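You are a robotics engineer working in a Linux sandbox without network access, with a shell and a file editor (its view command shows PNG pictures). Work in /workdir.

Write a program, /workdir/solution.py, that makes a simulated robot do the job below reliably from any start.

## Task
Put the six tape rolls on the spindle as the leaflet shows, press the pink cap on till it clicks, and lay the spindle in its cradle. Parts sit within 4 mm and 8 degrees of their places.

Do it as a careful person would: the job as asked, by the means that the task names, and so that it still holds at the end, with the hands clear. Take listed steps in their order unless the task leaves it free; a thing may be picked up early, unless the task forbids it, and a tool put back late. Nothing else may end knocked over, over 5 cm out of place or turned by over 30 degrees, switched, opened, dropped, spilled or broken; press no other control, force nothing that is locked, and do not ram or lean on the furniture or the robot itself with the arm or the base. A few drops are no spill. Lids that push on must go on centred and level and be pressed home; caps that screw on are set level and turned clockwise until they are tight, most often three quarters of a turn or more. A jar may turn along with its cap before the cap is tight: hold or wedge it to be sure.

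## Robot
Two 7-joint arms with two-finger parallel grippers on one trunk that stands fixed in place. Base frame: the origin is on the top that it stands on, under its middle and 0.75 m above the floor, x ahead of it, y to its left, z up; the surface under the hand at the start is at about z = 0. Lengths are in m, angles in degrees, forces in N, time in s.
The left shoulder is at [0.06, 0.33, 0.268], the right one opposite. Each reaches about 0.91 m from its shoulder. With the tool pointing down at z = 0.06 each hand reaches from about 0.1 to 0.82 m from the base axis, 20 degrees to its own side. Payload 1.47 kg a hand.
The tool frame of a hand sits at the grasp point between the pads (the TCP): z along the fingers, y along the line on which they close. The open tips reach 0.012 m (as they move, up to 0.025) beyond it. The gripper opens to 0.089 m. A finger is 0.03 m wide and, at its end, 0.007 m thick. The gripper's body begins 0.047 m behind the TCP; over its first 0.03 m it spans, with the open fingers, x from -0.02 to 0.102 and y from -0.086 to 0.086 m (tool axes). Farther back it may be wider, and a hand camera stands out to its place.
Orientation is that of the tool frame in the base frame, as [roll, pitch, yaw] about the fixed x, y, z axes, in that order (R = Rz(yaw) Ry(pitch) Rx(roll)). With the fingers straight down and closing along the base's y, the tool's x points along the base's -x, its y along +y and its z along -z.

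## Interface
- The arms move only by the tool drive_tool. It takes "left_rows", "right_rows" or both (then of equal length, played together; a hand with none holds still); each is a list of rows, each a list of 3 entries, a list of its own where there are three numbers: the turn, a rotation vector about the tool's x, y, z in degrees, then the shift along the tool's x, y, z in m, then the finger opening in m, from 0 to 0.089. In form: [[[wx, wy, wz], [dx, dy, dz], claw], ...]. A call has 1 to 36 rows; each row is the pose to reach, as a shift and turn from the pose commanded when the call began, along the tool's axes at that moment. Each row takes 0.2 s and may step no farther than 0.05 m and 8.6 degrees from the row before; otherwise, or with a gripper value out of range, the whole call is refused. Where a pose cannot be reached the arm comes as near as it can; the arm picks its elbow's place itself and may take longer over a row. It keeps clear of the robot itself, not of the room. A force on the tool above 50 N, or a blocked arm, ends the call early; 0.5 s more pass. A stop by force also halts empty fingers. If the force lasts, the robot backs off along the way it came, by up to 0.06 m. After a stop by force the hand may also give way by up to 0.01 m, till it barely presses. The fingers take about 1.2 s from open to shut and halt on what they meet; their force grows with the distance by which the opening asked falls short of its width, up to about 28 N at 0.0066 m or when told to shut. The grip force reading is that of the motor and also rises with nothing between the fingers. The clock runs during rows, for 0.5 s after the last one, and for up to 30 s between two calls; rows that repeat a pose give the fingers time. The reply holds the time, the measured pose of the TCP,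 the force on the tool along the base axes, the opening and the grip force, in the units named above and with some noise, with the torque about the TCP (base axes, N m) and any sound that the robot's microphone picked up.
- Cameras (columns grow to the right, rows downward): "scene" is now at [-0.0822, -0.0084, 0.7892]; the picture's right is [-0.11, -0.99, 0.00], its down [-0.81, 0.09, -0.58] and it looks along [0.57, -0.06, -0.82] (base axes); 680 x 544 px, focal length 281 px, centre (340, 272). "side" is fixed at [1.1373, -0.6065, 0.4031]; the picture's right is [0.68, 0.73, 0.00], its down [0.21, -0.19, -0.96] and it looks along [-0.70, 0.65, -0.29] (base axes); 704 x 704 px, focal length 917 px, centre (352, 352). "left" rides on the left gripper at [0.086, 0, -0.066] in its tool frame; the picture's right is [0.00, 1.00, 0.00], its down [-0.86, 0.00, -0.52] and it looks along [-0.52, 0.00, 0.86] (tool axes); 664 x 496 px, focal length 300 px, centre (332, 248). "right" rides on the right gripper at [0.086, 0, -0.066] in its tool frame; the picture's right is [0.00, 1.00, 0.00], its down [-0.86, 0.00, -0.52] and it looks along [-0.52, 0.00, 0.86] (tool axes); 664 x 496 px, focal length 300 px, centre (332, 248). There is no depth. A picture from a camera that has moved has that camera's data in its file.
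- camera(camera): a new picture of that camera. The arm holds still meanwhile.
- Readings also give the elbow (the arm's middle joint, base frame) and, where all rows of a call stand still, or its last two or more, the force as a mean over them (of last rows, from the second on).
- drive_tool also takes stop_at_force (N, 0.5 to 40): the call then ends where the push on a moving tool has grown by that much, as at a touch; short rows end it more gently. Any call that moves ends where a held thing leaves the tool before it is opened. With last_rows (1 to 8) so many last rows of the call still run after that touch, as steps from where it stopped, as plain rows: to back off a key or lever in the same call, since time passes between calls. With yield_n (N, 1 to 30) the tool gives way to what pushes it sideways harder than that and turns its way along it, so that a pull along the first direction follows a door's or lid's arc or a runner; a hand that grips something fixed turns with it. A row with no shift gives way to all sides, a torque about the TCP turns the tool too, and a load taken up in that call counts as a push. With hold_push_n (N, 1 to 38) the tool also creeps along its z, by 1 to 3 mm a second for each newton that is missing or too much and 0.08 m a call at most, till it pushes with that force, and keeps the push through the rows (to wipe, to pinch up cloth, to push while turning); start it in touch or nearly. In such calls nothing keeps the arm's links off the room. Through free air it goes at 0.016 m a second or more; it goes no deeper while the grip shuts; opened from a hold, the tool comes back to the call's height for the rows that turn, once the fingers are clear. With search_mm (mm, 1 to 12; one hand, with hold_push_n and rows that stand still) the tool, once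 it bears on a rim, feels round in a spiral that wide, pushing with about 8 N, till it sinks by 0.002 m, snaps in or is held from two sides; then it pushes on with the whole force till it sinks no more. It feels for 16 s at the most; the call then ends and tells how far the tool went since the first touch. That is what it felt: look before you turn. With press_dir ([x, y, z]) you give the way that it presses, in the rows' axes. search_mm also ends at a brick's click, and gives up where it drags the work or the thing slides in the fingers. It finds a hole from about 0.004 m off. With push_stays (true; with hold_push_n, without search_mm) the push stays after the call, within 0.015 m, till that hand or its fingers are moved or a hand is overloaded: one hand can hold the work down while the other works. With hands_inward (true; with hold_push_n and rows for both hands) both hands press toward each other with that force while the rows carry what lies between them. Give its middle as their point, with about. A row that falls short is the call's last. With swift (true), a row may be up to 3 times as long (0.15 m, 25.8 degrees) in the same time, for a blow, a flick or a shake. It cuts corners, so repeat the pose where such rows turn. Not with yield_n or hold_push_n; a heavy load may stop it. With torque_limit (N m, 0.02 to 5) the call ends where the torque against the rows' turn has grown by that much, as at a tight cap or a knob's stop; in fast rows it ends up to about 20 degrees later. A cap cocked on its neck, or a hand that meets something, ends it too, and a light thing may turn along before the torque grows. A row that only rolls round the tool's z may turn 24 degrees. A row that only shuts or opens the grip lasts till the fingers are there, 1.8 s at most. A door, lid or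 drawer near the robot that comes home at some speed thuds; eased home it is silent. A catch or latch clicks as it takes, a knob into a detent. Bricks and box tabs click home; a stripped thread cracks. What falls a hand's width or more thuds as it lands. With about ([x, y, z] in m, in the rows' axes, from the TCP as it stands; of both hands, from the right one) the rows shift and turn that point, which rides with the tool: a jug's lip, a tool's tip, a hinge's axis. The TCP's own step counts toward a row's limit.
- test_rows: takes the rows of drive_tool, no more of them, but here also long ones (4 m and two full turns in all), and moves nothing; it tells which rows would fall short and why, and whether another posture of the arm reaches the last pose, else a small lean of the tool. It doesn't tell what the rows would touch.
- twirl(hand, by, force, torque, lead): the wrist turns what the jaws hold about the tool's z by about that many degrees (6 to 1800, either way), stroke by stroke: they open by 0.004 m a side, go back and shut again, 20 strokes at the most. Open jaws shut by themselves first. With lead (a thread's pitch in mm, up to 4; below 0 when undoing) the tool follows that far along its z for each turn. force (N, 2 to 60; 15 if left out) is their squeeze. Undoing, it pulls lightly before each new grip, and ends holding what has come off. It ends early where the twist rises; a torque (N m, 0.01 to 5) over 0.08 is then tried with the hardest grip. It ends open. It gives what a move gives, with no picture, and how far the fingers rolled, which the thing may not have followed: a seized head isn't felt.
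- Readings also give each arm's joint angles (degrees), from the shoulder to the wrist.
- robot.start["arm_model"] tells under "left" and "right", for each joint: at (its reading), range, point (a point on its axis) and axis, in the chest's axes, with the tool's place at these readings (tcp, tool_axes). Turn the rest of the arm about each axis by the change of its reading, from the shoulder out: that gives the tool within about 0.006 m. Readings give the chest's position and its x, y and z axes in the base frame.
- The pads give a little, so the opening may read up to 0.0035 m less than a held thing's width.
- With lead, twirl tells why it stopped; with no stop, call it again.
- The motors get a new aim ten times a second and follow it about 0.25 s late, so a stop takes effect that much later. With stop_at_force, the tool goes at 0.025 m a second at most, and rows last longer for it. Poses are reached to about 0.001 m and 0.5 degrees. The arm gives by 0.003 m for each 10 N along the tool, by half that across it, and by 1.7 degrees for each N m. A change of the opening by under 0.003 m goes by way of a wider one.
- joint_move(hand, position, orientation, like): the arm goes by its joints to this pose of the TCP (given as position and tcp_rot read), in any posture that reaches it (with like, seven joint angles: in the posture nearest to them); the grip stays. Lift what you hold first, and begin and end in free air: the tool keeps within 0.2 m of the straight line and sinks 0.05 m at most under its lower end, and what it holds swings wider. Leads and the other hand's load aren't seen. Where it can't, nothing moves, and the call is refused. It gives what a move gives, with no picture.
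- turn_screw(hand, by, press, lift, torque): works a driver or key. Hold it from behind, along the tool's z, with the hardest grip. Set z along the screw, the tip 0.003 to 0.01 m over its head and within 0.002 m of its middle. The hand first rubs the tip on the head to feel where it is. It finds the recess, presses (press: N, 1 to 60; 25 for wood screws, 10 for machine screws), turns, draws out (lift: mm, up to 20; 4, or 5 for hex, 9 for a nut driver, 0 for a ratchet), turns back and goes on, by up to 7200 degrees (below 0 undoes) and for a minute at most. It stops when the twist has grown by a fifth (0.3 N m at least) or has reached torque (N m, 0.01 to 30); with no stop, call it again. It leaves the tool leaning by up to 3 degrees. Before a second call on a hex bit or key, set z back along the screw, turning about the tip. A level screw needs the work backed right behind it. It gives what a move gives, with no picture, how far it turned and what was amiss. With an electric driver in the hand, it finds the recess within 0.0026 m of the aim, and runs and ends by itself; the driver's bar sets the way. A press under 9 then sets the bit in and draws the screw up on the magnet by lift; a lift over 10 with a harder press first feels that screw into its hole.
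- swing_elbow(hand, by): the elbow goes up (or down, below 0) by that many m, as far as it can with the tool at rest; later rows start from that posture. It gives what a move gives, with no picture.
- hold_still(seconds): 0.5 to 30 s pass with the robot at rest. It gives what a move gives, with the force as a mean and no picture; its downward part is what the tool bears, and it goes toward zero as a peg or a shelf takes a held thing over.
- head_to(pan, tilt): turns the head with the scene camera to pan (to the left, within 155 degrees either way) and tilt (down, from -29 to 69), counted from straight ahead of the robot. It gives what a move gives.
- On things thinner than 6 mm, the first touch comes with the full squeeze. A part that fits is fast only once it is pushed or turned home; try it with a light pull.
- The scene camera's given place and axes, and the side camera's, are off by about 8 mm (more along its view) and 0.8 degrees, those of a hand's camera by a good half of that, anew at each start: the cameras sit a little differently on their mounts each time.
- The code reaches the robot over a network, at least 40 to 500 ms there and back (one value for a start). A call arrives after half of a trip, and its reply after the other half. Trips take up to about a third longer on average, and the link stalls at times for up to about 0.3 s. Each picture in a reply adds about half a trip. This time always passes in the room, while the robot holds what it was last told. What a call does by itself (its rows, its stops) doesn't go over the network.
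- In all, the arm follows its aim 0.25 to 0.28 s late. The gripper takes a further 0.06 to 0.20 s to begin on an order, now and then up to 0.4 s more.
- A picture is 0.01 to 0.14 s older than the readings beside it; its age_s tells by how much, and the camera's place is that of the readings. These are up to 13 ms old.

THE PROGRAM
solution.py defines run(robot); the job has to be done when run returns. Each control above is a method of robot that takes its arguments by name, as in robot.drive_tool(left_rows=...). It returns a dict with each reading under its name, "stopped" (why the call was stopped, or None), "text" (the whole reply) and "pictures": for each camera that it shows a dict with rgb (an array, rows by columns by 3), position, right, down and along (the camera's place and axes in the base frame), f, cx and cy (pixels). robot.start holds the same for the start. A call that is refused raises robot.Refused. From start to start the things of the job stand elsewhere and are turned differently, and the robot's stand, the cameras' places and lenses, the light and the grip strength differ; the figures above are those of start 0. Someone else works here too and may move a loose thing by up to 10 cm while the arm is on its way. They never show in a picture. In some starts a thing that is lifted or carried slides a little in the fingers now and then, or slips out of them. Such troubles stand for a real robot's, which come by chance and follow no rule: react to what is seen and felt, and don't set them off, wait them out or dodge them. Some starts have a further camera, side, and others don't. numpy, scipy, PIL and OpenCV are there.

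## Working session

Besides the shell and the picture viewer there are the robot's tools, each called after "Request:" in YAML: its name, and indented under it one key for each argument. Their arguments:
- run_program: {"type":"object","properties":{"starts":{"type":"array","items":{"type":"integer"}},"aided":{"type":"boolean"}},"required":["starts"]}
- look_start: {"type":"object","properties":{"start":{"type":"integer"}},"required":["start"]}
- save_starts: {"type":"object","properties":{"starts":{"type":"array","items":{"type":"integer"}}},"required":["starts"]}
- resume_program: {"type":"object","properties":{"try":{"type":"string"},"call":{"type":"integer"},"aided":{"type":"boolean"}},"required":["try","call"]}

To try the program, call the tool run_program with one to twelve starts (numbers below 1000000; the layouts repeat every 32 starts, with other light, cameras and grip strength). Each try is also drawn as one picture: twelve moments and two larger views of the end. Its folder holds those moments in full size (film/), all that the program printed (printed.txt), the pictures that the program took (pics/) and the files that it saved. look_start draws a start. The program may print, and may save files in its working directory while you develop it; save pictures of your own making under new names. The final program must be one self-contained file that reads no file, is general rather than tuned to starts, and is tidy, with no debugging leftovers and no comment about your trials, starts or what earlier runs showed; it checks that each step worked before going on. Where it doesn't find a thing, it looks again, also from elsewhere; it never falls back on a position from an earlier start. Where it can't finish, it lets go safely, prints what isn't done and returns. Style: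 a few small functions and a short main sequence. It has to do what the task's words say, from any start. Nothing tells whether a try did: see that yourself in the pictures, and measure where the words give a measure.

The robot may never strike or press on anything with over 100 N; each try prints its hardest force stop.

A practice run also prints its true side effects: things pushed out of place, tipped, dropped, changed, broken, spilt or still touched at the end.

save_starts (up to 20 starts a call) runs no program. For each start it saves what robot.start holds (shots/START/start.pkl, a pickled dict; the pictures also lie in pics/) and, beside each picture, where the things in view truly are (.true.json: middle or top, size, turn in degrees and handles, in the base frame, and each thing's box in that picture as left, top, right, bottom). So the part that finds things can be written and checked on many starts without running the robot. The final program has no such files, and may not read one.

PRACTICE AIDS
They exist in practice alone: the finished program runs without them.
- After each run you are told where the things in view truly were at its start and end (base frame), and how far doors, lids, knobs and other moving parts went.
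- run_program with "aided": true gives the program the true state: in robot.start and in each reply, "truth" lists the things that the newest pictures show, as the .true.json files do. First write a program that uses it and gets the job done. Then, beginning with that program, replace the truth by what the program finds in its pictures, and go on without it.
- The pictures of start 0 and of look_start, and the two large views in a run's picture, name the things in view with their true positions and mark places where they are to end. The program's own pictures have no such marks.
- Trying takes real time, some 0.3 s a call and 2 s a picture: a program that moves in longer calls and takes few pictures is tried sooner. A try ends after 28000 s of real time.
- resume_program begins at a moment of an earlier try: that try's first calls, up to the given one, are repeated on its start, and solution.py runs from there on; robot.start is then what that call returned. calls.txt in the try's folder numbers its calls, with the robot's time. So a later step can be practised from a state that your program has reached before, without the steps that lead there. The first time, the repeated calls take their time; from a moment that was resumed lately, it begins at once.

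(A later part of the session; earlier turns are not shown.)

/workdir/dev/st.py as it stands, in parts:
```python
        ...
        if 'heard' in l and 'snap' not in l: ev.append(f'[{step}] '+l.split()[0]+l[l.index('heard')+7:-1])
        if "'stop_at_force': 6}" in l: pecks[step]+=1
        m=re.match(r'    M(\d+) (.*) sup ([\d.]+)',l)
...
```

Request:
run_program:
  starts: [1,2,3,4,5,7,20,6]
  aided: true

```text
start 1: the program ran to its end; ended at 802 s after 351 calls; force stops 0; side effects: none; picture: runs/013_start1/film.png
truly, at the start (base frame, m): wooden cradle middle [0.556, -0.018, 0.036], turned -142.0 degrees; tape spindle middle [0.27, -0.174, 0.054], turned -65.0 degrees; red tape roll middle [0.415, 0.283, 0.013], turned -146.0 degrees; orange tape roll middle [0.369, -0.07, 0.016], turned 100.0 degrees; yellow tape roll middle [0.403, 0.115, 0.016], turned 151.0 degrees; green tape roll middle [0.524, -0.236, 0.016], turned 15.0 degrees; blue tape roll middle [0.492, -0.168, 0.016], turned -14.0 degrees; purple tape roll middle [0.492, 0.24, 0.016], turned -40.0 degrees; end cap middle [0.587, 0.138, 0.01], turned 179.0 degrees; tape board middle [0.45, 0.01, 0.012], turned 90.0 degrees; rack leaflet middle [0.173, 0.031, 0.133], turned 91.0 degrees
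truly, at the end (base frame, m): wooden cradle middle [0.556, -0.018, 0.036], turned -142.0 degrees; tape spindle middle [0.556, -0.018, 0.052], turned -52.0 degrees; red tape roll middle [0.586, 0.006, 0.051], turned 128.0 degrees; orange tape roll middle [0.574, -0.003, 0.051], turned 128.0 degrees; yellow tape roll middle [0.561, -0.014, 0.051], turned 128.0 degrees; green tape roll middle [0.549, -0.023, 0.051], turned -52.0 degrees; blue tape roll middle [0.537, -0.032, 0.051], turned -52.0 degrees; purple tape roll middle [0.525, -0.042, 0.051], turned -52.0 degrees; end cap middle [0.516, -0.048, 0.052], turned 128.0 degrees
Setback: the pink cap is not where it should be.

start 2: the program ran to its end; ended at 604 s after 297 calls; force stops 0; side effects: none; picture: runs/013_start2/film.png
truly, at the start (base frame, m): wooden cradle middle [0.544, -0.057, 0.036], turned -77.0 degrees; tape spindle middle [0.586, -0.285, 0.067], turned 133.0 degrees; red tape roll middle [0.324, 0.012, 0.016], turned 36.0 degrees; orange tape roll middle [0.456, -0.033, 0.016], turned -18.0 degrees; yellow tape roll middle [0.565, 0.251, 0.008], turned 3.0 degrees; green tape roll middle [0.413, -0.134, 0.016], turned -120.0 degrees; blue tape roll middle [0.401, 0.116, 0.016], turned 49.0 degrees; purple tape roll middle [0.37, 0.246, 0.008], turned 88.0 degrees; end cap middle [0.519, 0.083, 0.012], turned 146.0 degrees; tape board middle [0.45, -0.04, 0.012], turned 90.0 degrees; rack leaflet middle [0.175, -0.04, 0.133], turned 90.0 degrees
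truly, at the end (base frame, m): wooden cradle middle [0.544, -0.057, 0.036], turned -77.0 degrees; tape spindle middle [0.545, -0.057, 0.052], turned -167.0 degrees; red tape roll middle [0.536, -0.019, 0.051], turned 13.0 degrees; orange tape roll middle [0.54, -0.036, 0.051], turned 13.0 degrees; yellow tape roll middle [0.543, -0.05, 0.051], turned 13.0 degrees; green tape roll middle [0.547, -0.065, 0.051], turned 13.0 degrees; blue tape roll middle [0.55, -0.08, 0.051], turned 13.0 degrees; purple tape roll middle [0.553, -0.095, 0.051], turned 13.0 degrees; end cap middle [0.556, -0.106, 0.052], turned -167.0 degrees; tape board middle [0.45, -0.04, 0.012], turned 90.0 degrees

start 3: the program ran to its end; ended at 603 s after 295 calls; force stops 0; side effects: none; picture: runs/013_start3/film.png
truly, at the start (base frame, m): wooden cradle middle [0.397, 0.331, 0.033], turned 114.0 degrees; tape spindle middle [0.537, 0.051, 0.075], turned -177.0 degrees; red tape roll middle [0.616, 0.007, 0.008], turned 164.0 degrees; orange tape roll middle [0.349, -0.141, 0.016], turned 151.0 degrees; yellow tape roll middle [0.358, 0.158, 0.016], turned -128.0 degrees; green tape roll middle [0.59, -0.12, 0.013], turned 19.0 degrees; blue tape roll middle [0.569, 0.173, 0.016], turned 47.0 degrees; purple tape roll middle [0.579, 0.31, 0.014], turned -164.0 degrees; end cap middle [0.367, -0.063, 0.012], turned -105.0 degrees; tape board middle [0.45, 0.06, 0.012], turned 90.0 degrees; rack leaflet middle [0.196, -0.065, 0.133], turned 92.0 degrees
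truly, at the end (base frame, m): wooden cradle middle [0.397, 0.331, 0.033], turned 114.0 degrees; tape spindle middle [0.397, 0.332, 0.049], turned 24.0 degrees; red tape roll middle [0.382, 0.367, 0.045], turned 31.0 degrees; orange tape roll middle [0.389, 0.352, 0.046], turned 28.0 degrees; yellow tape roll middle [0.395, 0.338, 0.048], turned 175.0 degrees; green tape roll middle [0.401, 0.324, 0.049], turned 8.0 degrees; blue tape roll middle [0.407, 0.31, 0.05], turned -146.0 degrees; purple tape roll middle [0.413, 0.297, 0.051], turned 29.0 degrees; end cap middle [0.418, 0.286, 0.053], turned 157.0 degrees; tape board middle [0.45, 0.06, 0.012], turned 90.0 degrees; rack leaflet middle [0.196, -0.065, 0.133], turned 92.0 degrees

start 4: the program ran to its end; ended at 623 s after 296 calls; force stops 0; side effects: none; picture: runs/013_start4/film.png
truly, at the start (base frame, m): wooden cradle middle [0.468, -0.036, 0.036], turned 69.0 degrees; tape spindle middle [0.43, -0.316, 0.067], turned -24.0 degrees; red tape roll middle [0.602, 0.03, 0.012], turned 13.0 degrees; orange tape roll middle [0.389, 0.097, 0.016], turned -128.0 degrees; yellow tape roll middle [0.345, 0.171, 0.016], turned 20.0 degrees; green tape roll middle [0.571, -0.26, 0.016], turned 19.0 degrees; blue tape roll middle [0.463, -0.24, 0.016], turned -22.0 degrees; purple tape roll middle [0.584, -0.096, 0.015], turned 40.0 degrees; end cap middle [0.309, -0.099, 0.009], turned 83.0 degrees; rack leaflet middle [0.175, -0.04, 0.133], turned 90.0 degrees; tape board middle [0.45, -0.04, 0.012], turned 90.0 degrees
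truly, at the end (base frame, m): wooden cradle middle [0.468, -0.036, 0.036], turned 69.0 degrees; tape spindle middle [0.468, -0.037, 0.052], turned -21.0 degrees; red tape roll middle [0.482, -0.001, 0.051], turned -21.0 degrees; orange tape roll middle [0.476, -0.016, 0.051], turned 158.0 degrees; yellow tape roll middle [0.47, -0.031, 0.051], turned -21.0 degrees; green tape roll middle [0.465, -0.044, 0.051], turned -21.0 degrees; blue tape roll middle [0.46, -0.059, 0.051], turned -21.0 degrees; purple tape roll middle [0.454, -0.073, 0.051], turned 159.0 degrees; end cap middle [0.45, -0.083, 0.052], turned -21.0 degrees; tape board middle [0.45, -0.04, 0.012], turned 90.0 degrees

start 5: the program ran to its end; ended at 674 s after 299 calls; force stops 0; side effects: none; picture: runs/013_start5/film.png
truly, at the start (base frame, m): wooden cradle middle [0.588, 0.042, 0.034], turned 108.0 degrees; tape spindle middle [0.34, 0.025, 0.075], turned -115.0 degrees; red tape roll middle [0.57, 0.2, 0.016], turned 127.0 degrees; orange tape roll middle [0.438, -0.007, 0.016], turned 17.0 degrees; yellow tape roll middle [0.458, 0.302, 0.016], turned 143.0 degrees; green tape roll middle [0.536, -0.195, 0.016], turned 158.0 degrees; blue tape roll middle [0.366, -0.172, 0.016], turned 147.0 degrees; purple tape roll middle [0.591, 0.298, 0.013], turned 101.0 degrees; end cap middle [0.356, 0.122, 0.012], turned 27.0 degrees; tape board middle [0.45, 0.06, 0.012], turned 90.0 degrees; rack leaflet middle [0.182, 0.037, 0.133], turned 94.0 degrees
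truly, at the end (base frame, m): wooden cradle middle [0.588, 0.042, 0.034], turned 108.0 degrees; tape spindle middle [0.591, 0.042, 0.05], turned 18.0 degrees; red tape roll middle [0.58, 0.079, 0.05], turned -163.0 degrees; orange tape roll middle [0.584, 0.064, 0.05], turned -161.0 degrees; yellow tape roll middle [0.59, 0.048, 0.049], turned -163.0 degrees; green tape roll middle [0.594, 0.034, 0.048], turned 20.0 degrees; blue tape roll middle [0.599, 0.02, 0.048], turned 20.0 degrees; purple tape roll middle [0.603, 0.006, 0.047], turned -153.0 degrees; end cap middle [0.607, -0.005, 0.048], turned -156.0 degrees; tape board middle [0.45, 0.06, 0.012], turned 90.0 degrees

start 7: the program ran to its end; ended at 635 s after 298 calls; force stops 0; side effects: none; picture: runs/013_start7/film.png
truly, at the start (base frame, m): wooden cradle middle [0.459, 0.079, 0.036], turned 178.0 degrees; tape spindle middle [0.591, -0.02, 0.067], turned -13.0 degrees; red tape roll middle [0.427, 0.255, 0.008], turned 92.0 degrees; orange tape roll middle [0.613, -0.137, 0.008], turned 155.0 degrees; yellow tape roll middle [0.412, -0.123, 0.016], turned 131.0 degrees; green tape roll middle [0.417, -0.271, 0.016], turned -51.0 degrees; blue tape roll middle [0.501, -0.169, 0.016], turned 42.0 degrees; purple tape roll middle [0.349, 0.177, 0.016], turned -155.0 degrees; end cap middle [0.448, 0.166, 0.012], turned -72.0 degrees; tape board middle [0.45, -0.04, 0.012], turned 90.0 degrees; rack leaflet middle [0.186, -0.039, 0.133], turned 92.0 degrees
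truly, at the end (base frame, m): wooden cradle middle [0.458, 0.079, 0.036], turned 177.0 degrees; tape spindle middle [0.458, 0.078, 0.052], turned 87.0 degrees; red tape roll middle [0.496, 0.076, 0.051], turned 87.0 degrees; orange tape roll middle [0.481, 0.077, 0.051], turned 87.0 degrees; yellow tape roll middle [0.464, 0.078, 0.051], turned 87.0 degrees; green tape roll middle [0.449, 0.078, 0.051], turned -92.0 degrees; blue tape roll middle [0.434, 0.079, 0.051], turned 87.0 degrees; purple tape roll middle [0.419, 0.08, 0.051], turned -93.0 degrees; end cap middle [0.408, 0.081, 0.052], turned -93.0 degrees; tape board middle [0.45, -0.04, 0.012], turned 90.0 degrees

start 20: the program ran to its end; ended at 652 s after 297 calls; force stops 0; side effects: none; picture: runs/013_start20/film.png
truly, at the start (base frame, m): wooden cradle middle [0.516, -0.04, 0.036], turned 90.0 degrees; tape spindle middle [0.468, -0.18, 0.075], turned 17.0 degrees; red tape roll middle [0.353, 0.091, 0.016], turned -164.0 degrees; orange tape roll middle [0.342, -0.118, 0.016], turned 122.0 degrees; yellow tape roll middle [0.594, 0.047, 0.012], turned -90.0 degrees; green tape roll middle [0.611, -0.248, 0.008], turned -2.0 degrees; blue tape roll middle [0.611, -0.09, 0.008], turned -35.0 degrees; purple tape roll middle [0.448, 0.198, 0.016], turned 30.0 degrees; end cap middle [0.581, 0.176, 0.012], turned -66.0 degrees; rack leaflet middle [0.186, -0.035, 0.133], turned 92.0 degrees; tape board middle [0.45, -0.04, 0.012], turned 90.0 degrees
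truly, at the end (base frame, m): wooden cradle middle [0.516, -0.04, 0.036], turned 90.0 degrees; tape spindle middle [0.517, -0.04, 0.052], turned 0.0 degrees; red tape roll middle [0.517, -0.002, 0.051], turned 180.0 degrees; orange tape roll middle [0.517, -0.018, 0.051], turned 180.0 degrees; yellow tape roll middle [0.517, -0.034, 0.051], turned -180.0 degrees; green tape roll middle [0.517, -0.049, 0.051], turned 0.0 degrees; blue tape roll middle [0.517, -0.064, 0.051], turned 0.0 degrees; purple tape roll middle [0.516, -0.079, 0.051], turned 0.0 degrees; end cap middle [0.517, -0.09, 0.052], turned 0.0 degrees; tape board middle [0.45, -0.04, 0.012], turned 90.0 degrees

start 6: the program ran to its end; ended at 774 s after 361 calls; force stops 0; side effects: none; picture: runs/013_start6/film.png
truly, at the start (base frame, m): wooden cradle middle [0.391, -0.197, 0.036], turned -152.0 degrees; tape spindle middle [0.35, 0.268, 0.075], turned 4.0 degrees; red tape roll middle [0.526, 0.189, 0.016], turned -47.0 degrees; orange tape roll middle [0.317, 0.184, 0.015], turned 145.0 degrees; yellow tape roll middle [0.577, 0.281, 0.016], turned 64.0 degrees; green tape roll middle [0.557, -0.291, 0.008], turned 178.0 degrees; blue tape roll middle [0.492, -0.053, 0.016], turned 0.0 degrees; purple tape roll middle [0.352, 0.091, 0.016], turned 48.0 degrees; end cap middle [0.472, 0.044, 0.012], turned 1.0 degrees; rack leaflet middle [0.175, 0.06, 0.133], turned 90.0 degrees; tape board middle [0.45, 0.06, 0.012], turned 90.0 degrees
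truly, at the end (base frame, m): wooden cradle middle [0.391, -0.197, 0.036], turned -152.0 degrees; tape spindle middle [0.392, -0.197, 0.052], turned 118.0 degrees; red tape roll middle [0.358, -0.216, 0.051], turned 118.0 degrees; orange tape roll middle [0.371, -0.209, 0.051], turned 118.0 degrees; yellow tape roll middle [0.386, -0.201, 0.051], turned -62.0 degrees; green tape roll middle [0.399, -0.194, 0.051], turned 118.0 degrees; blue tape roll middle [0.412, -0.186, 0.051], turned -62.0 degrees; purple tape roll middle [0.426, -0.179, 0.051], turned 118.0 degrees; end cap middle [0.436, -0.174, 0.052], turned -62.0 degrees; tape board middle [0.45, 0.06, 0.012], turned 90.0 degrees
Setback: no hand can get at the purple roll.
```

```bash
cd /workdir/dev; python3 st.py 013
```

```text
013_start1 END cpu 281 leaflet 24 y 531 
      [press_cap] TROUBLE the pink cap is not where it should be
013_start2 END cpu 218 leaflet 23 y 564 
013_start20 END cpu 217 leaflet 41 y 513 
013_start3 END cpu 211 leaflet 5 y 521 
013_start4 END cpu 249 leaflet 32 y 575 
013_start5 END cpu 218 leaflet 27 y 569 
013_start6 END cpu 308 leaflet 29 y 541 
      [thread purple] TROUBLE no hand can get at the purple roll
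013_start7 END cpu 213 leaflet 25 y 523 
cradle1 16 median 0.64 lowest [0.56, 0.58, 0.59, 0.59, 0.61, 0.62, 0.62, 0.63]
cradleN 10 median 0.79 lowest [0.72, 0.73, 0.73, 0.74, 0.77, 0.79, 0.8, 0.82]
leafletN 10 median 0.5 lowest [0.43, 0.47, 0.48, 0.48, 0.48, 0.5, 0.51, 0.51]
loaded spindle1 48 median 0.69 lowest [0.56, 0.56, 0.57, 0.58, 0.6, 0.61, 0.61, 0.61]
pink cap1 51 median 0.83 lowest [0.0, 0.7, 0.74, 0.74, 0.76, 0.76, 0.77, 0.77]
pink capN 13 median 0.89 lowest [0.0, 0.03, 0.04, 0.86, 0.88, 0.89, 0.89, 0.9]
roll1 291 median 0.84 lowest [0.63, 0.64, 0.68, 0.68, 0.69, 0.69, 0.69, 0.69]
rollN 56 median 0.84 lowest [0.17, 0.22, 0.32, 0.33, 0.35, 0.39, 0.6, 0.64]
socket1 16 median 0.78 lowest [0.61, 0.63, 0.66, 0.68, 0.69, 0.7, 0.72, 0.77]
spindle1 160 median 0.7 lowest [0.46, 0.49, 0.49, 0.5, 0.53, 0.53, 0.55, 0.55]
spindleN 26 median 0.29 lowest [0.11, 0.12, 0.17, 0.2, 0.23, 0.24, 0.24, 0.25]
```

View /workdir/runs/013_start3/film.png

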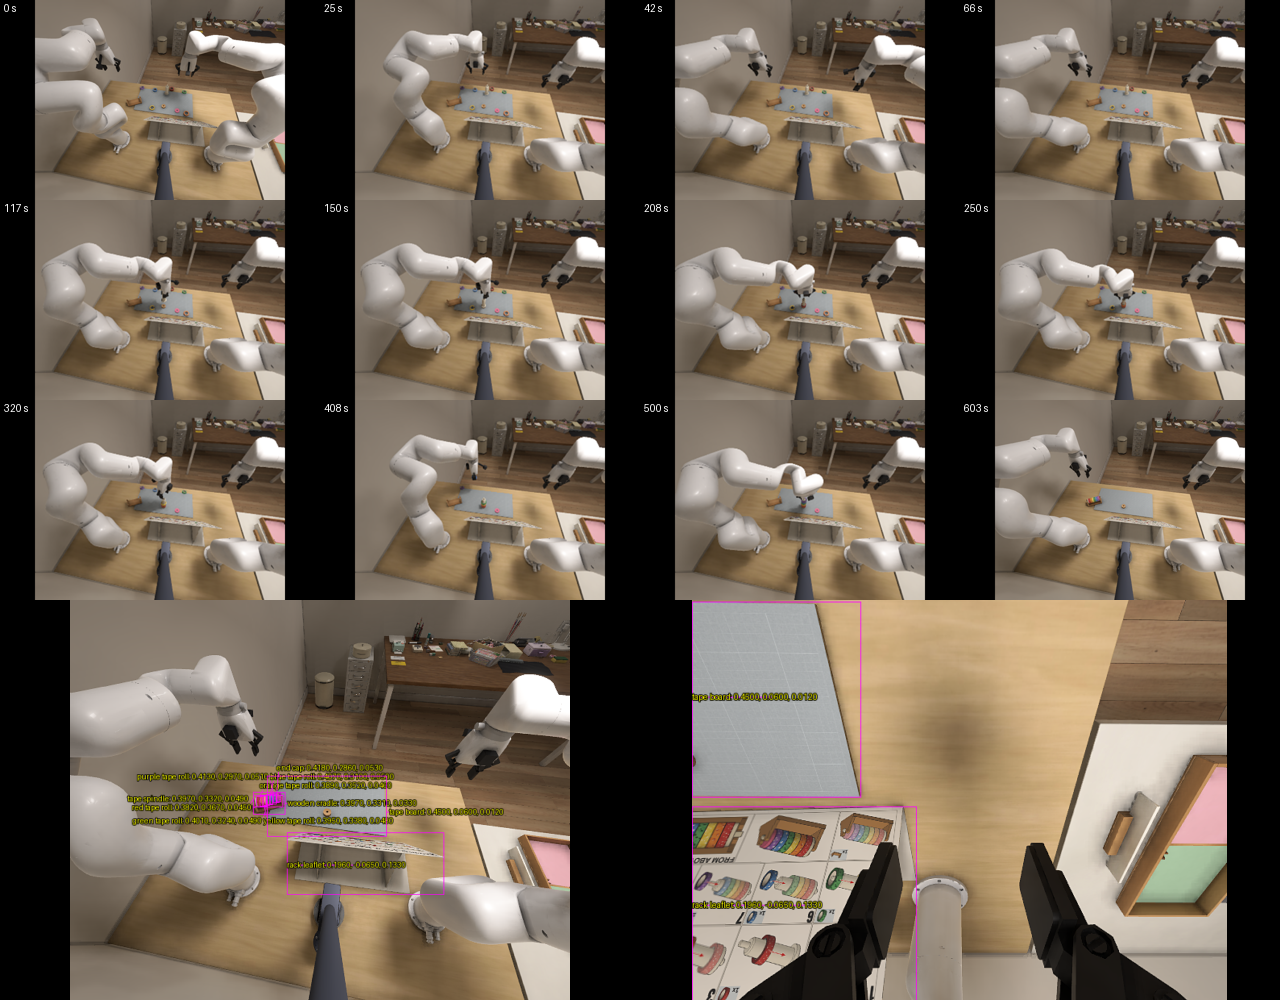

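```bash
cd /workdir/runs; f() { sed 's/stop_at_force//; s/ F \[[^]]*\]//' | cut -c1-170; }; grep -B6 -A1 TROUBLE 013_start1/dev.log | f; awk '/TROUBLE/{p=1} p&&/ M6| M12/' 013_start1/dev.log | f; echo; grep " M6 purple" 013_start6/dev.log | f;  awk '/TROUBLE/{p=1} p&&/ M6 spi/' 013_start6/dev.log | f; echo; grep -E " y5[4-9][0-9]| L-?[0-9] | L1[0-9] " 013_start*/dev.log | sed 's/.dev.log//' | f | head -30
```

```text
  #242 565.1 l joint  [600.2 140.5 196.4] w60.6 q [ 36  26 -23  89  15  71  -5] dq2 y377 L55  
    M1 pink cap sup 0.89 col 0.99 moved [-0.4  0.2  0.1] [ 0.  -0.1  0. ] err [ 0.3 -0.1  0.2] tilt 16.8/17
  #245 570.4 l drive  [601.5 140.4  92.9] w57.5 q [ 34  33 -20  96  18  58  -8]  y362 L46  
    M1 pink cap sup 0.76 col 0.99 moved [ 0.2 -0.1  0.1] [ 0.1 -0.4  0. ] err [0.2 0.  0.4] tilt 17.2/17
  #248 575.1 l drive {'': 5} [598.7 139.   62.8] w57.5 q [ 34  35 -19  97  19  55  -9]  y356 L42  
    M1 pink cap sup 0.00 col 0.00 moved [ 0.3 -0.   0.1] [-0.  -0.1  0. ] err [-34.1 -89.9   6.5] tilt 17.2/0
TROUBLE the pink cap is not where it should be
  #251 579.8 l drive  [598.8 138.9  63. ] w73.5 q [ 34  35 -19  97  19  55  -9]  y356 L42  
    M12 leaflet sup 0.43 col 0.69 moved [ 1.3 15.8  0. ] [0.  0.  0.6]
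    M6 cradle sup 0.73 col 0.97 moved [0.  0.2 0.2] [ 0.2  0.1 -0. ] err [-0.2 -0.  -0.7] tilt 0.2/0
    M6 spindle sup 0.64 col 0.95 moved [-0.1 -0.3  0.8] [0.6 0.5 0.1] err [-0.9  0.1 -0.4] tilt 0.7/0
    M6 spindle sup 0.20 col 0.68 moved [ 0.2 -1.2  0.4] [ 0.8  1.8 -0. ] err [-186.1  237.2  -22.9] tilt 46.8/0
    M6 spindle sup 0.32 col 0.59 moved [-0.6 -1.  -0.2] [0.3 0.3 0. ] err [-191.1  229.   -53.4] tilt 93.3/0
    M6 spindle sup 0.24 col 0.61 moved [-0.  -0.5  1.3] [ 1.2 -0.7 -0. ] err [-178.3  242.   -11.8] tilt 24.3/0
    M6 spindle sup 0.29 col 0.82 moved [ 1.   0.9 -6. ] [-13.8  -6.2   4.2] err [-196.6 -183.5  -54.7] tilt 86.2/0
    M6 spindle sup 0.28 col 0.64 moved [-1.2 -0.5 -0.3] [ 0.8  0.8 -0. ] err [-179.2  225.5  -52.8] tilt 93.8/0
    M6 spindle sup 0.25 col 0.76 moved [-1.5  0.  -0.7] [ 0.7 -0.3  0. ] err [-189.9 -204.9  -22.5] tilt 44.7/0
    M6 spindle sup 0.17 col 0.95 moved [-0.1 -0.6 -0.3] [-0.1 -0.3  0. ] err [253.6 505.7 -53.8] tilt 92.7/0
    M6 spindle sup 0.26 col 0.77 moved [-5.7 -8.9 -8.7] [22.5 30.  -0.7] err [-160.8  227.2  -47.8] tilt 121.7/0
    M6 pink cap sup 0.00 col 0.00 moved [-0.   0.2  0.3] [-0.7 -1.4  0. ] err [-33.7 -90.2   6.6] tilt 18.6/0
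    M6 pink cap sup 0.03 col 0.04 moved [0.4 0.9 0.7] [-0.   1.3 -0. ] err [-230.2 -217.5  123.8] tilt 1.8/0
    M6 pink cap sup 0.04 col 0.04 moved [ 0.  -0.1  1. ] [-1.5  0.8  0. ] err [-230.5 -218.7  133.1] tilt 1.4/0
    M6 pink cap sup 0.89 col 0.97 moved [ 0.9  0.6 -1.4] [ 0.4 -0.1 -0. ] err [-0.1  0.6  0.6] tilt 0.4/0

    M6 purple roll sup 0.80 col 0.69 moved [-0.6 -1.4 -7.7] [-0.3  0.2  2.5] err [-0.6 -0.4 -0.7] tilt 0.4/0
    M6 purple roll sup 0.79 col 0.72 moved [-0.  -0.6  0.9] [-0.5  0.2  0. ] err [-0.6 -0.6 -0.9] tilt 0.5/0
    M6 spindle sup 0.64 col 0.95 moved [0.4 0.5 0.6] [ 0.6  0.3 -0. ] err [-0.6 -1.  -0.3] tilt 0.3/0
    M6 spindle sup 0.35 col 0.60 moved [-1.2 -1.6 -0.1] [ 0.6 -0.6  0. ] err [-190.   206.4  -52.8] tilt 92.4/0
    M6 spindle sup 0.28 col 0.78 moved [-3.2 -2.7 -8.3] [ -0.1 -13.8   7.1] err [-191.7  209.6  -26.6] tilt 31.2/0
    M6 spindle sup 0.26 col 0.74 moved [4.4 2.7 7.5] [-22.    5.   -8.4] err [-182.3 -203.3  -58.8] tilt 99.2/0
    M6 spindle sup 0.24 col 0.51 moved [0.8 0.5 0.3] [-1.4 -1.   0. ] err [-173.9  212.6  -54.9] tilt 92.0/0
    M6 spindle sup 0.23 col 0.73 moved [ 0.4  0.  -0. ] [-0.6 -0.2  0. ] err [-174.  -204.   -54.4] tilt 92.8/0
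    M6 spindle sup 0.12 col 0.89 moved [0.3 0.2 0.1] [-0.2 -1.   0. ] err [242.1 447.7 -37.3] tilt 64.0/0
    M6 spindle sup 0.27 col 0.80 moved [-1.   0.4  0.4] [-0.6 -0.3 -0. ] err [-154.   207.6  -36. ] tilt 64.7/0
    M6 spindle sup 0.11 col 0.94 moved [-0.2 -0.1  0. ] [ 0.2 -0.3  0. ] err [238.  420.2 -12.9] tilt 24.7/0

013_start2:  #1 1.2 l drive  [344.5 186.4 359.9] w88.7 q [  61  -34  -24  123  -13   89 -139]  y564   
013_start3:  #270 552.9 l drive  [357.1   8.5 111.6] w60.6 q [ 69  31   1 107 -44  90 148]  y357 L5  
013_start3:  #273 557.5 l drive {'': 5} [370.2  30.9  97. ] w60.6 q [ 68  31   0 111 -46  86 149]  y355 L10  
013_start3:  #276 562.1 l drive {'': 5} [384.2  53.8  82.9] w60.6 q [ 66  30  -1 114 -47  82 150]  y352 L17  
013_start3:  #277 563.7 l drive  [384.5  53.4  83.2] w44.8 q [ 66  30  -1 114 -48  82 150]  y352 L17  
013_start4:  #2 2.0 r drive  [ 340.2 -193.9  350.5] w88.6 q [  63  -37  -25  126  -15   89 -138]  y575   
013_start5:  #1 1.4 l drive  [362.7 287.6 331.9] w88.7 q [  43  -38  -24  130  -15   86 -156]  y569   
013_start6:  #1 1.3 l drive  [342.8 189.1 350.9] w88.8 q [  46  -32  -14  125   -7   86 -146]  y541   
```

```bash
cd /workdir; ls; ls dev src runs; wc -l src/*.py; cat src/p1*.py src/p2*.py
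```

```text
dev
pics
runs
shots
show_truth.py
solution.py
src
start0
dev:
a.txt
arm_ov.py
b.txt
ba.py
cal_005_start0.pkl
cal_005_start1.pkl
cal_005_start14.pkl
cal_005_start3.pkl
cal_005_start5.pkl
cal_005_start8.pkl
cal_006_start0.pkl
cal_006_start20.pkl
col.py
dims.py
ed.py
grip.py
hooks.py
kin0.py
lab.py
mk.py
off.py
off.txt
p1_old.py
probe_survey.py
rect.py
room.py
rp.py
sol.py
st.py
t.py
t1.py
t2.py
t3.py
t4.py
t5.py
t6.py
t_arm.py
u.py
v0.py

runs:
003_start0
004_start0
005_start0
005_start1
005_start14
005_start3
005_start5
005_start8
006_start0
006_start20
006_start6
008_start0
008_start1
008_start10
008_start13
008_start15
008_start2
008_start3
008_start4
008_start5
008_start6
008_start7
008_start8
009_start20
010_start20
011_start20
011_start6
012_start0
012_start20
012_start6
012_start8
013_start1
013_start2
013_start20
013_start3
013_start4
013_start5
013_start6
013_start7

src:
p1_geometry.py
p2_things.py
p3_vision.py
p4_arms.py
p5_bench.py
p6_job.py
  156 src/p1_geometry.py
  116 src/p2_things.py
  244 src/p3_vision.py
  153 src/p4_arms.py
  242 src/p5_bench.py
  122 src/p6_job.py
 1033 total
"""Build the washi tape rack: rolls onto the spindle, cap on, spindle into the cradle.

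The spindle is loaded while it stands in the wooden socket on the mat. Things are found by
their colour and measured by fitting their outlines to the pictures of the hand cameras.
Poses are 4 x 4 matrices in the base frame; lengths are in m, profiles in mm, angles in degrees.
"""
import re
from contextlib import suppress
from functools import cached_property
from itertools import chain

import cv2
import numpy as np
from numpy.linalg import inv, norm
from scipy.spatial.transform import Rotation

ROLLS = ("red", "orange", "yellow", "green", "blue", "purple")  # the leaflet's order
MM = 0.001


class Trouble(Exception):
    """A step did not work out."""


# ---------------------------------------------------------------- geometry

def twist(steps):
    """Poses from rows of three shifts and a rotation vector."""
    steps = np.asarray(steps, float)
    pose = np.zeros(steps.shape[:-1] + (4, 4))
    turns = Rotation.from_rotvec(steps[..., 3:].reshape(-1, 3), degrees=True)
    pose[..., :3, :3] = turns.as_matrix().reshape(steps.shape[:-1] + (3, 3))
    pose[..., :3, 3], pose[..., 3, 3] = steps[..., :3], 1
    return pose


def shift(x=0, y=0, z=0):
    return twist(np.stack(np.broadcast_arrays(x, y, z, 0, 0, 0), -1))


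def turn(x=0, y=0, z=0):
    return twist(np.stack(np.broadcast_arrays(0, 0, 0, x, y, z), -1))


def turn_of(pose):
    return Rotation.from_matrix(pose[..., :3, :3]).as_rotvec(degrees=True)


def levelled(pose, direction=(0, 0, 1)):
    """The pose turned about its own z till its y is square to this direction."""
    x, y, _ = direction @ pose[:3, :3]
    return pose @ turn(z=np.degrees(np.arctan2(y, x)))


def placed(pose, points):
    return points @ np.swapaxes(pose[..., :3, :3], -1, -2) + pose[..., None, :3, 3]


def unit(vectors):
    return vectors / (norm(vectors, axis=-1, keepdims=True) + 1e-12)


def grid(*axes):
    return np.stack(np.meshgrid(*axes, indexing="ij"), -1)


def polygon_distance(corners, a, b):
    """Signed distance of the points (a, b) from a polygon, below 0 inside."""
    side = np.roll(corners, -1, 0) - corners
    a, b = a[..., None] - corners[:, 0], b[..., None] - corners[:, 1]
    along = np.clip((a * side[:, 0] + b * side[:, 1]) / (side ** 2).sum(1), 0, 1)
    distance = np.hypot(a - along * side[:, 0], b - along * side[:, 1]).min(-1)
    crossed = ((b >= 0) != (b >= side[:, 1])) & ((a * side[:, 1] < b * side[:, 0]) == (side[:, 1] > 0))
    return np.where(crossed.sum(-1) % 2, -distance, distance)


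def line(start, end):
    count = int(np.clip(norm(np.subtract(end, start)) / (3 * MM), 2, 40))
    return np.linspace(start, end, count + 2)[1:-1]


class Round:
    """A profile of (radius, z) turned about an upright axis. A radius below 0 closes an end."""

    def __init__(self, profile, x=0, z=0):
        self.profile, self.middle = np.array(profile) * MM, np.array([x, 0, z]) * MM
        radius, heights = self.profile[:, 0].max(), self.profile[:, 1]
        self.bounds = self.middle + [[-radius, -radius, heights.min()], [radius, radius, heights.max()]]

    def distance(self, points):
        x, y, z = np.moveaxis(points - self.middle, -1, 0)
        return polygon_distance(self.profile, np.hypot(x, y), z)

    def curves(self, eye):
        x, y, _ = eye - self.middle
        for (radius, z), (next_radius, next_z) in zip(self.profile, np.roll(self.profile, -1, 0)):
            if radius > 0:
                angle = np.linspace(0, 2 * np.pi, int(radius / (0.4 * MM)) + 6, endpoint=False)
                yield self.middle + np.stack([radius * np.cos(angle), radius * np.sin(angle), z + 0 * angle], 1)
            if 0 < radius == next_radius < np.hypot(x, y) and next_z > z:
                for angle in np.arctan2(y, x) + np.arccos(radius / np.hypot(x, y)) * np.array([-1, 1]):
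                    rim = radius * np.cos(angle), radius * np.sin(angle)
                    yield self.middle + line((*rim, z), (*rim, next_z))


class Prism:
    """A profile of (y, z) drawn out along x."""

    def __init__(self, profile, *ends):
        self.profile, self.ends = np.array(profile) * MM, np.array(ends) * MM
        self.bounds = np.c_[self.ends, [self.profile.min(0), self.profile.max(0)]]

    def distance(self, points):
        x, y, z = np.moveaxis(points, -1, 0)
        across, along = polygon_distance(self.profile, y, z), np.maximum(self.ends[0] - x, x - self.ends[1])
        return np.where((across > 0) & (along > 0), np.hypot(across, along), np.maximum(across, along))

    def curves(self, eye):
        for corner, following in zip(self.profile, np.roll(self.profile, -1, 0)):
            yield line((self.ends[0], *corner), (self.ends[1], *corner))
            for x in self.ends:
                yield line((x, *corner), (x, *following))


class Thing:
    """A rigid thing: its looks, the ways it may lie, be held and be set down, and its pose once it is found."""

    def __init__(self, name, colours, parts, lies=(), width=None, grasps=(), rests=()):
        self.name, self.colours, self.parts, self.lies, self.pose = name, colours, parts, lies, None
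        self.width, self.grasps, self.rests = width, grasps, rests
        corners = np.vstack([part.bounds for part in parts])
        self.bounds = np.array([corners.min(0), corners.max(0)])
        self.corners = grid(*self.bounds.T).reshape(-1, 3)

    def distance(self, points, within=0.03):
        """Signed distance of points from the thing; beyond `within` it is only a lower bound."""
        local = placed(inv(self.pose), points)
        distance = np.maximum(self.bounds[0] - local, local - self.bounds[1]).max(-1)
        near = distance < within
        distance[near] = np.min([part.distance(local[near]) for part in self.parts], 0)
        return distance

    def outline(self, eye):
        """Points and directions of the edges that a camera at `eye` may see, in the thing's frame."""
        curves = [curve for part in self.parts for curve in part.curves(placed(inv(self.pose), eye[None])[0])]
        return np.vstack(curves), unit(np.vstack([np.gradient(curve, axis=0) for curve in curves]))

    def scatter(self, low, high):
        """Points at a signed distance from `low` to `high`, in the thing's frame."""
        points = np.random.default_rng(0).uniform(self.bounds[0] - high, self.bounds[1] + high, (20000, 3))
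        distance = np.min([part.distance(points) for part in self.parts], 0)
        return points[(low < distance) & (distance < high)]

    @cached_property
    def filling(self):
        return self.scatter(-1, -MM)[:200]


# ---------------------------------------------------------------- the things of the job

SHADES = {  # (hue, saturation) of each colour, with the light balanced on the mat
    "red": [(0, 0.58), (357, 0.42)], "orange": [(27, 0.6), (25, 0.48)], "yellow": [(53, 0.6), (56, 0.42)],
    "green": [(142, 0.4), (100, 0.4)], "blue": [(216, 0.58), (215, 0.42)], "purple": [(258, 0.45), (255, 0.33)],
    "pink": [(330, 0.4), (315, 0.25)], "white": [(45, 0.09), (210, 0.07)], "mat": [(209, 0.2)],
    "wood": [(31, 0.47), (33, 0.4), (33, 0.32)], "table": [(41, 0.37), (42, 0.29), (46, 0.22)]}
MAT_RGB = np.array([0.9, 1.0, 1.1])

ROLL = [(22.45, -7.2), (22.45, 7.2), (16.9, 7.2), (15.4, 7.2), (15.4, -7.2), (16.9, -7.2)]
CAP = [(21, -3.75), (21, 3.75), (5.1, 3.75), (5.1, -3.75)]
SPINDLE = [(-9, -67), (5, -67), (5, -53), (21, -53), (21, -46), (14.3, -46), (14.3, 43.7), (12, 47), (4.9, 47),
           (4.9, 66.2), (-9, 66.2)]
RACK = [*SPINDLE[:5], *((22.45, z) for z in range(-46, 45, 15)), (14, 44), (14, 46.8), (21, 46.8), (21, 54.2),
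        (4.9, 54.2), *SPINDLE[-2:]]
SOCKET = [(18, 8), (18, 23), (5.2, 23), (5.2, 8)]
CRADLE_END = [(29.7, 12.4), (19.7, 40), (16, 56), (8.7, 56), (5.7, 52), (5.7, 42), (2.5, 39)]
SEATS = dict(zip(ROLLS, np.arange(-38.5, 38, 15)), pink=50.5)  # mm along the spindle from its middle
MAT_TOP = 8  # mm above the table
SOCKET_X = -60  # mm from the mat's middle
IN_SOCKET = shift(z=0.077)  # the spindle's pose in the socket
IN_CRADLE = shift(z=0.044) @ turn(y=90)  # the spindle's pose in the cradle
EITHER_SIDE_UP = turn(x=[0, 180])
AROUND = np.arange(0, 360, 15)


def mirrored(half):
    return half + [(-y, z) for y, z in reversed(half)]


def lies(heights, tilts=(0,), yaws=(0,)):
    return [shift(z=z * MM) @ turn(z=yaw) @ turn(y=tilt) for z in heights for tilt in tilts for yaw in yaws]


def hand_down(yaw=0, pitch=0):
    """Fingers down with the camera's side toward `yaw`; `pitch` lowers that side."""
    return turn(z=yaw) @ turn(x=180) @ turn(y=-np.asarray(pitch))


def ring(colour, profile, name):
    """A roll or the cap. It is held across its rim, with the pads' lowest corner just above its underside."""
    radius, bottom = np.array(profile[0]) * MM
    grasps = []
    for pitch in (0, 12, -12, 25, -25, 40, -40, 55, -55):
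        sideways = np.clip(0.6 * pitch, -9, 9) * MM
        height = bottom + 1.6 * MM + (15 * MM - abs(sideways)) * np.sin(np.radians(abs(pitch)))
        grasp = shift(z=height) @ hand_down(0, pitch) @ shift(-sideways, 0, -fingertip(2 * radius))
        grasps += [(abs(pitch) / 25, side @ grasp) for side in EITHER_SIDE_UP]
    ways = lies((6, 11, 16, 23, 31)) + lies([27], [90], AROUND[:12])
    rests = shift(z=MAT_TOP * MM - bottom) @ EITHER_SIDE_UP
    return Thing(name, [colour], [Round(profile)], ways, 2 * radius, grasps, rests)


def rod_grasps(width, holds):
    """Grasps across the spindle. A hold is its cost, pitch, height, and how far the tips pass the axis."""
    return [(cost, shift(z=height * MM) @ hand_down(0, pitch) @ shift(z=beyond * MM - fingertip(width)))
            for cost, pitch, height, beyond in holds]


def bare_spindle():
    ways = lies((67, 75))
    for height, tilt in ((64, 25), (54, 45), (40, 65), (23, 93)):
        ways += lies([height], [tilt], AROUND)
    holds = [(abs(pitch) / 60 + (beyond < 12) / 3, pitch, 21, beyond)
             for pitch in (0, 20, -20, 45, -45, 60, -60, 75, -75) for beyond in (12, 6)]
    rests = np.array(lies([75]) + lies([24], [95], AROUND[::6]))
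    return Thing("spindle", ["white"], [Round(SPINDLE)], ways, 0.0286, rod_grasps(0.0286, holds), rests)


def loaded_spindle():
    ways = lies([77]) + lies((27, 50), [90], AROUND)
    holds = [(abs(abs(pitch) - 70) / 40, pitch, 0, 12) for pitch in (60, -60, 70, -70, 80, -80, 90, -90)]
    rests = np.array(lies([30], [90], AROUND[::6]))
    return Thing("loaded spindle", ["white", *SEATS], [Round(RACK)], ways, 0.0449, rod_grasps(0.0449, holds), rests)


def catalogue():
    end, askew = mirrored(CRADLE_END), np.arange(-9, 10, 3)
    cradle = [Prism(mirrored([(31.6, 2.8), (31.6, 12.4)]), -62.5, 62.5), Prism(end, 55.3, 62.7), Prism(end, -62.7, -55.3)]
    mat = [Prism(mirrored([(259.6, 0), (259.6, MAT_TOP)]), -129.6, 129.6), Round(SOCKET, x=SOCKET_X)]
    leaflet = [Prism([(0, 0), (10, 0), (143, 260), (135, 265)], -210, 210)]
    return {**{colour: ring(colour, ROLL, f"{colour} roll") for colour in ROLLS},
            "pink": ring("pink", CAP, "pink cap"), "spindle": bare_spindle(), "rack": loaded_spindle(),
            "cradle": Thing("cradle", ["wood"], cradle, lies((1, 7), [0], np.arange(0, 180, 10))),
            "mat": Thing("mat", ["mat"], mat, lies([0], [0], askew)),
            "socket": Thing("socket", ["wood"], [Round(SOCKET)]),
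            "leaflet": Thing("leaflet", ["white"], leaflet, lies([0], [0], 90 + askew))}


def fingertip(opening):
    """How far the fingertips reach beyond the TCP."""
    return np.sqrt(0.055 ** 2 - (opening / 2 - 0.009) ** 2) - 0.03


def finger_boxes(opening):
    """Corners (low, high) of the fingertips, fingers and finger links in the tool frame."""
    gap, tip = opening / 2 / MM, fingertip(opening) / MM
    boxes = np.array([[(-15, gap, tip - 11), (15, gap + 7, tip)], [(-15, gap, tip - 45), (15, gap + 13, tip - 11)],
                      [(-9, gap, -85), (9, 54 + 0.75 * gap, tip - 48)]])
    return np.vstack([boxes, np.sort(boxes * [1, -1, 1], 1)]) * MM


def hand_points(opening):
    """Points on the hand's surface in the tool frame, and the room that each is to keep."""
    body = np.array([[(-20, -50, -90), (30, 50, -47)], [(-38, -45, -150), (38, 45, -90)],
                     [(-55, -17, -115), (-30, 17, -75)], [(76, -14, -95), (106, 14, -60)],
                     [(38, -8, -125), (76, 8, -90)]]) * MM
    points, room = [], []
    for boxes, spacing, margin in ((finger_boxes(opening), 0.011, 0.001), (body, 0.018, 0.006)):
        for low, high in boxes:
            cells = grid(*(np.linspace(a, b, int((b - a) / spacing) + 2) for a, b in zip(low, high))).reshape(-1, 3)
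            points.append(cells[((cells == low) | (cells == high)).any(1)])
            room += [margin] * len(points[-1])
    return np.vstack(points), np.array(room)
```

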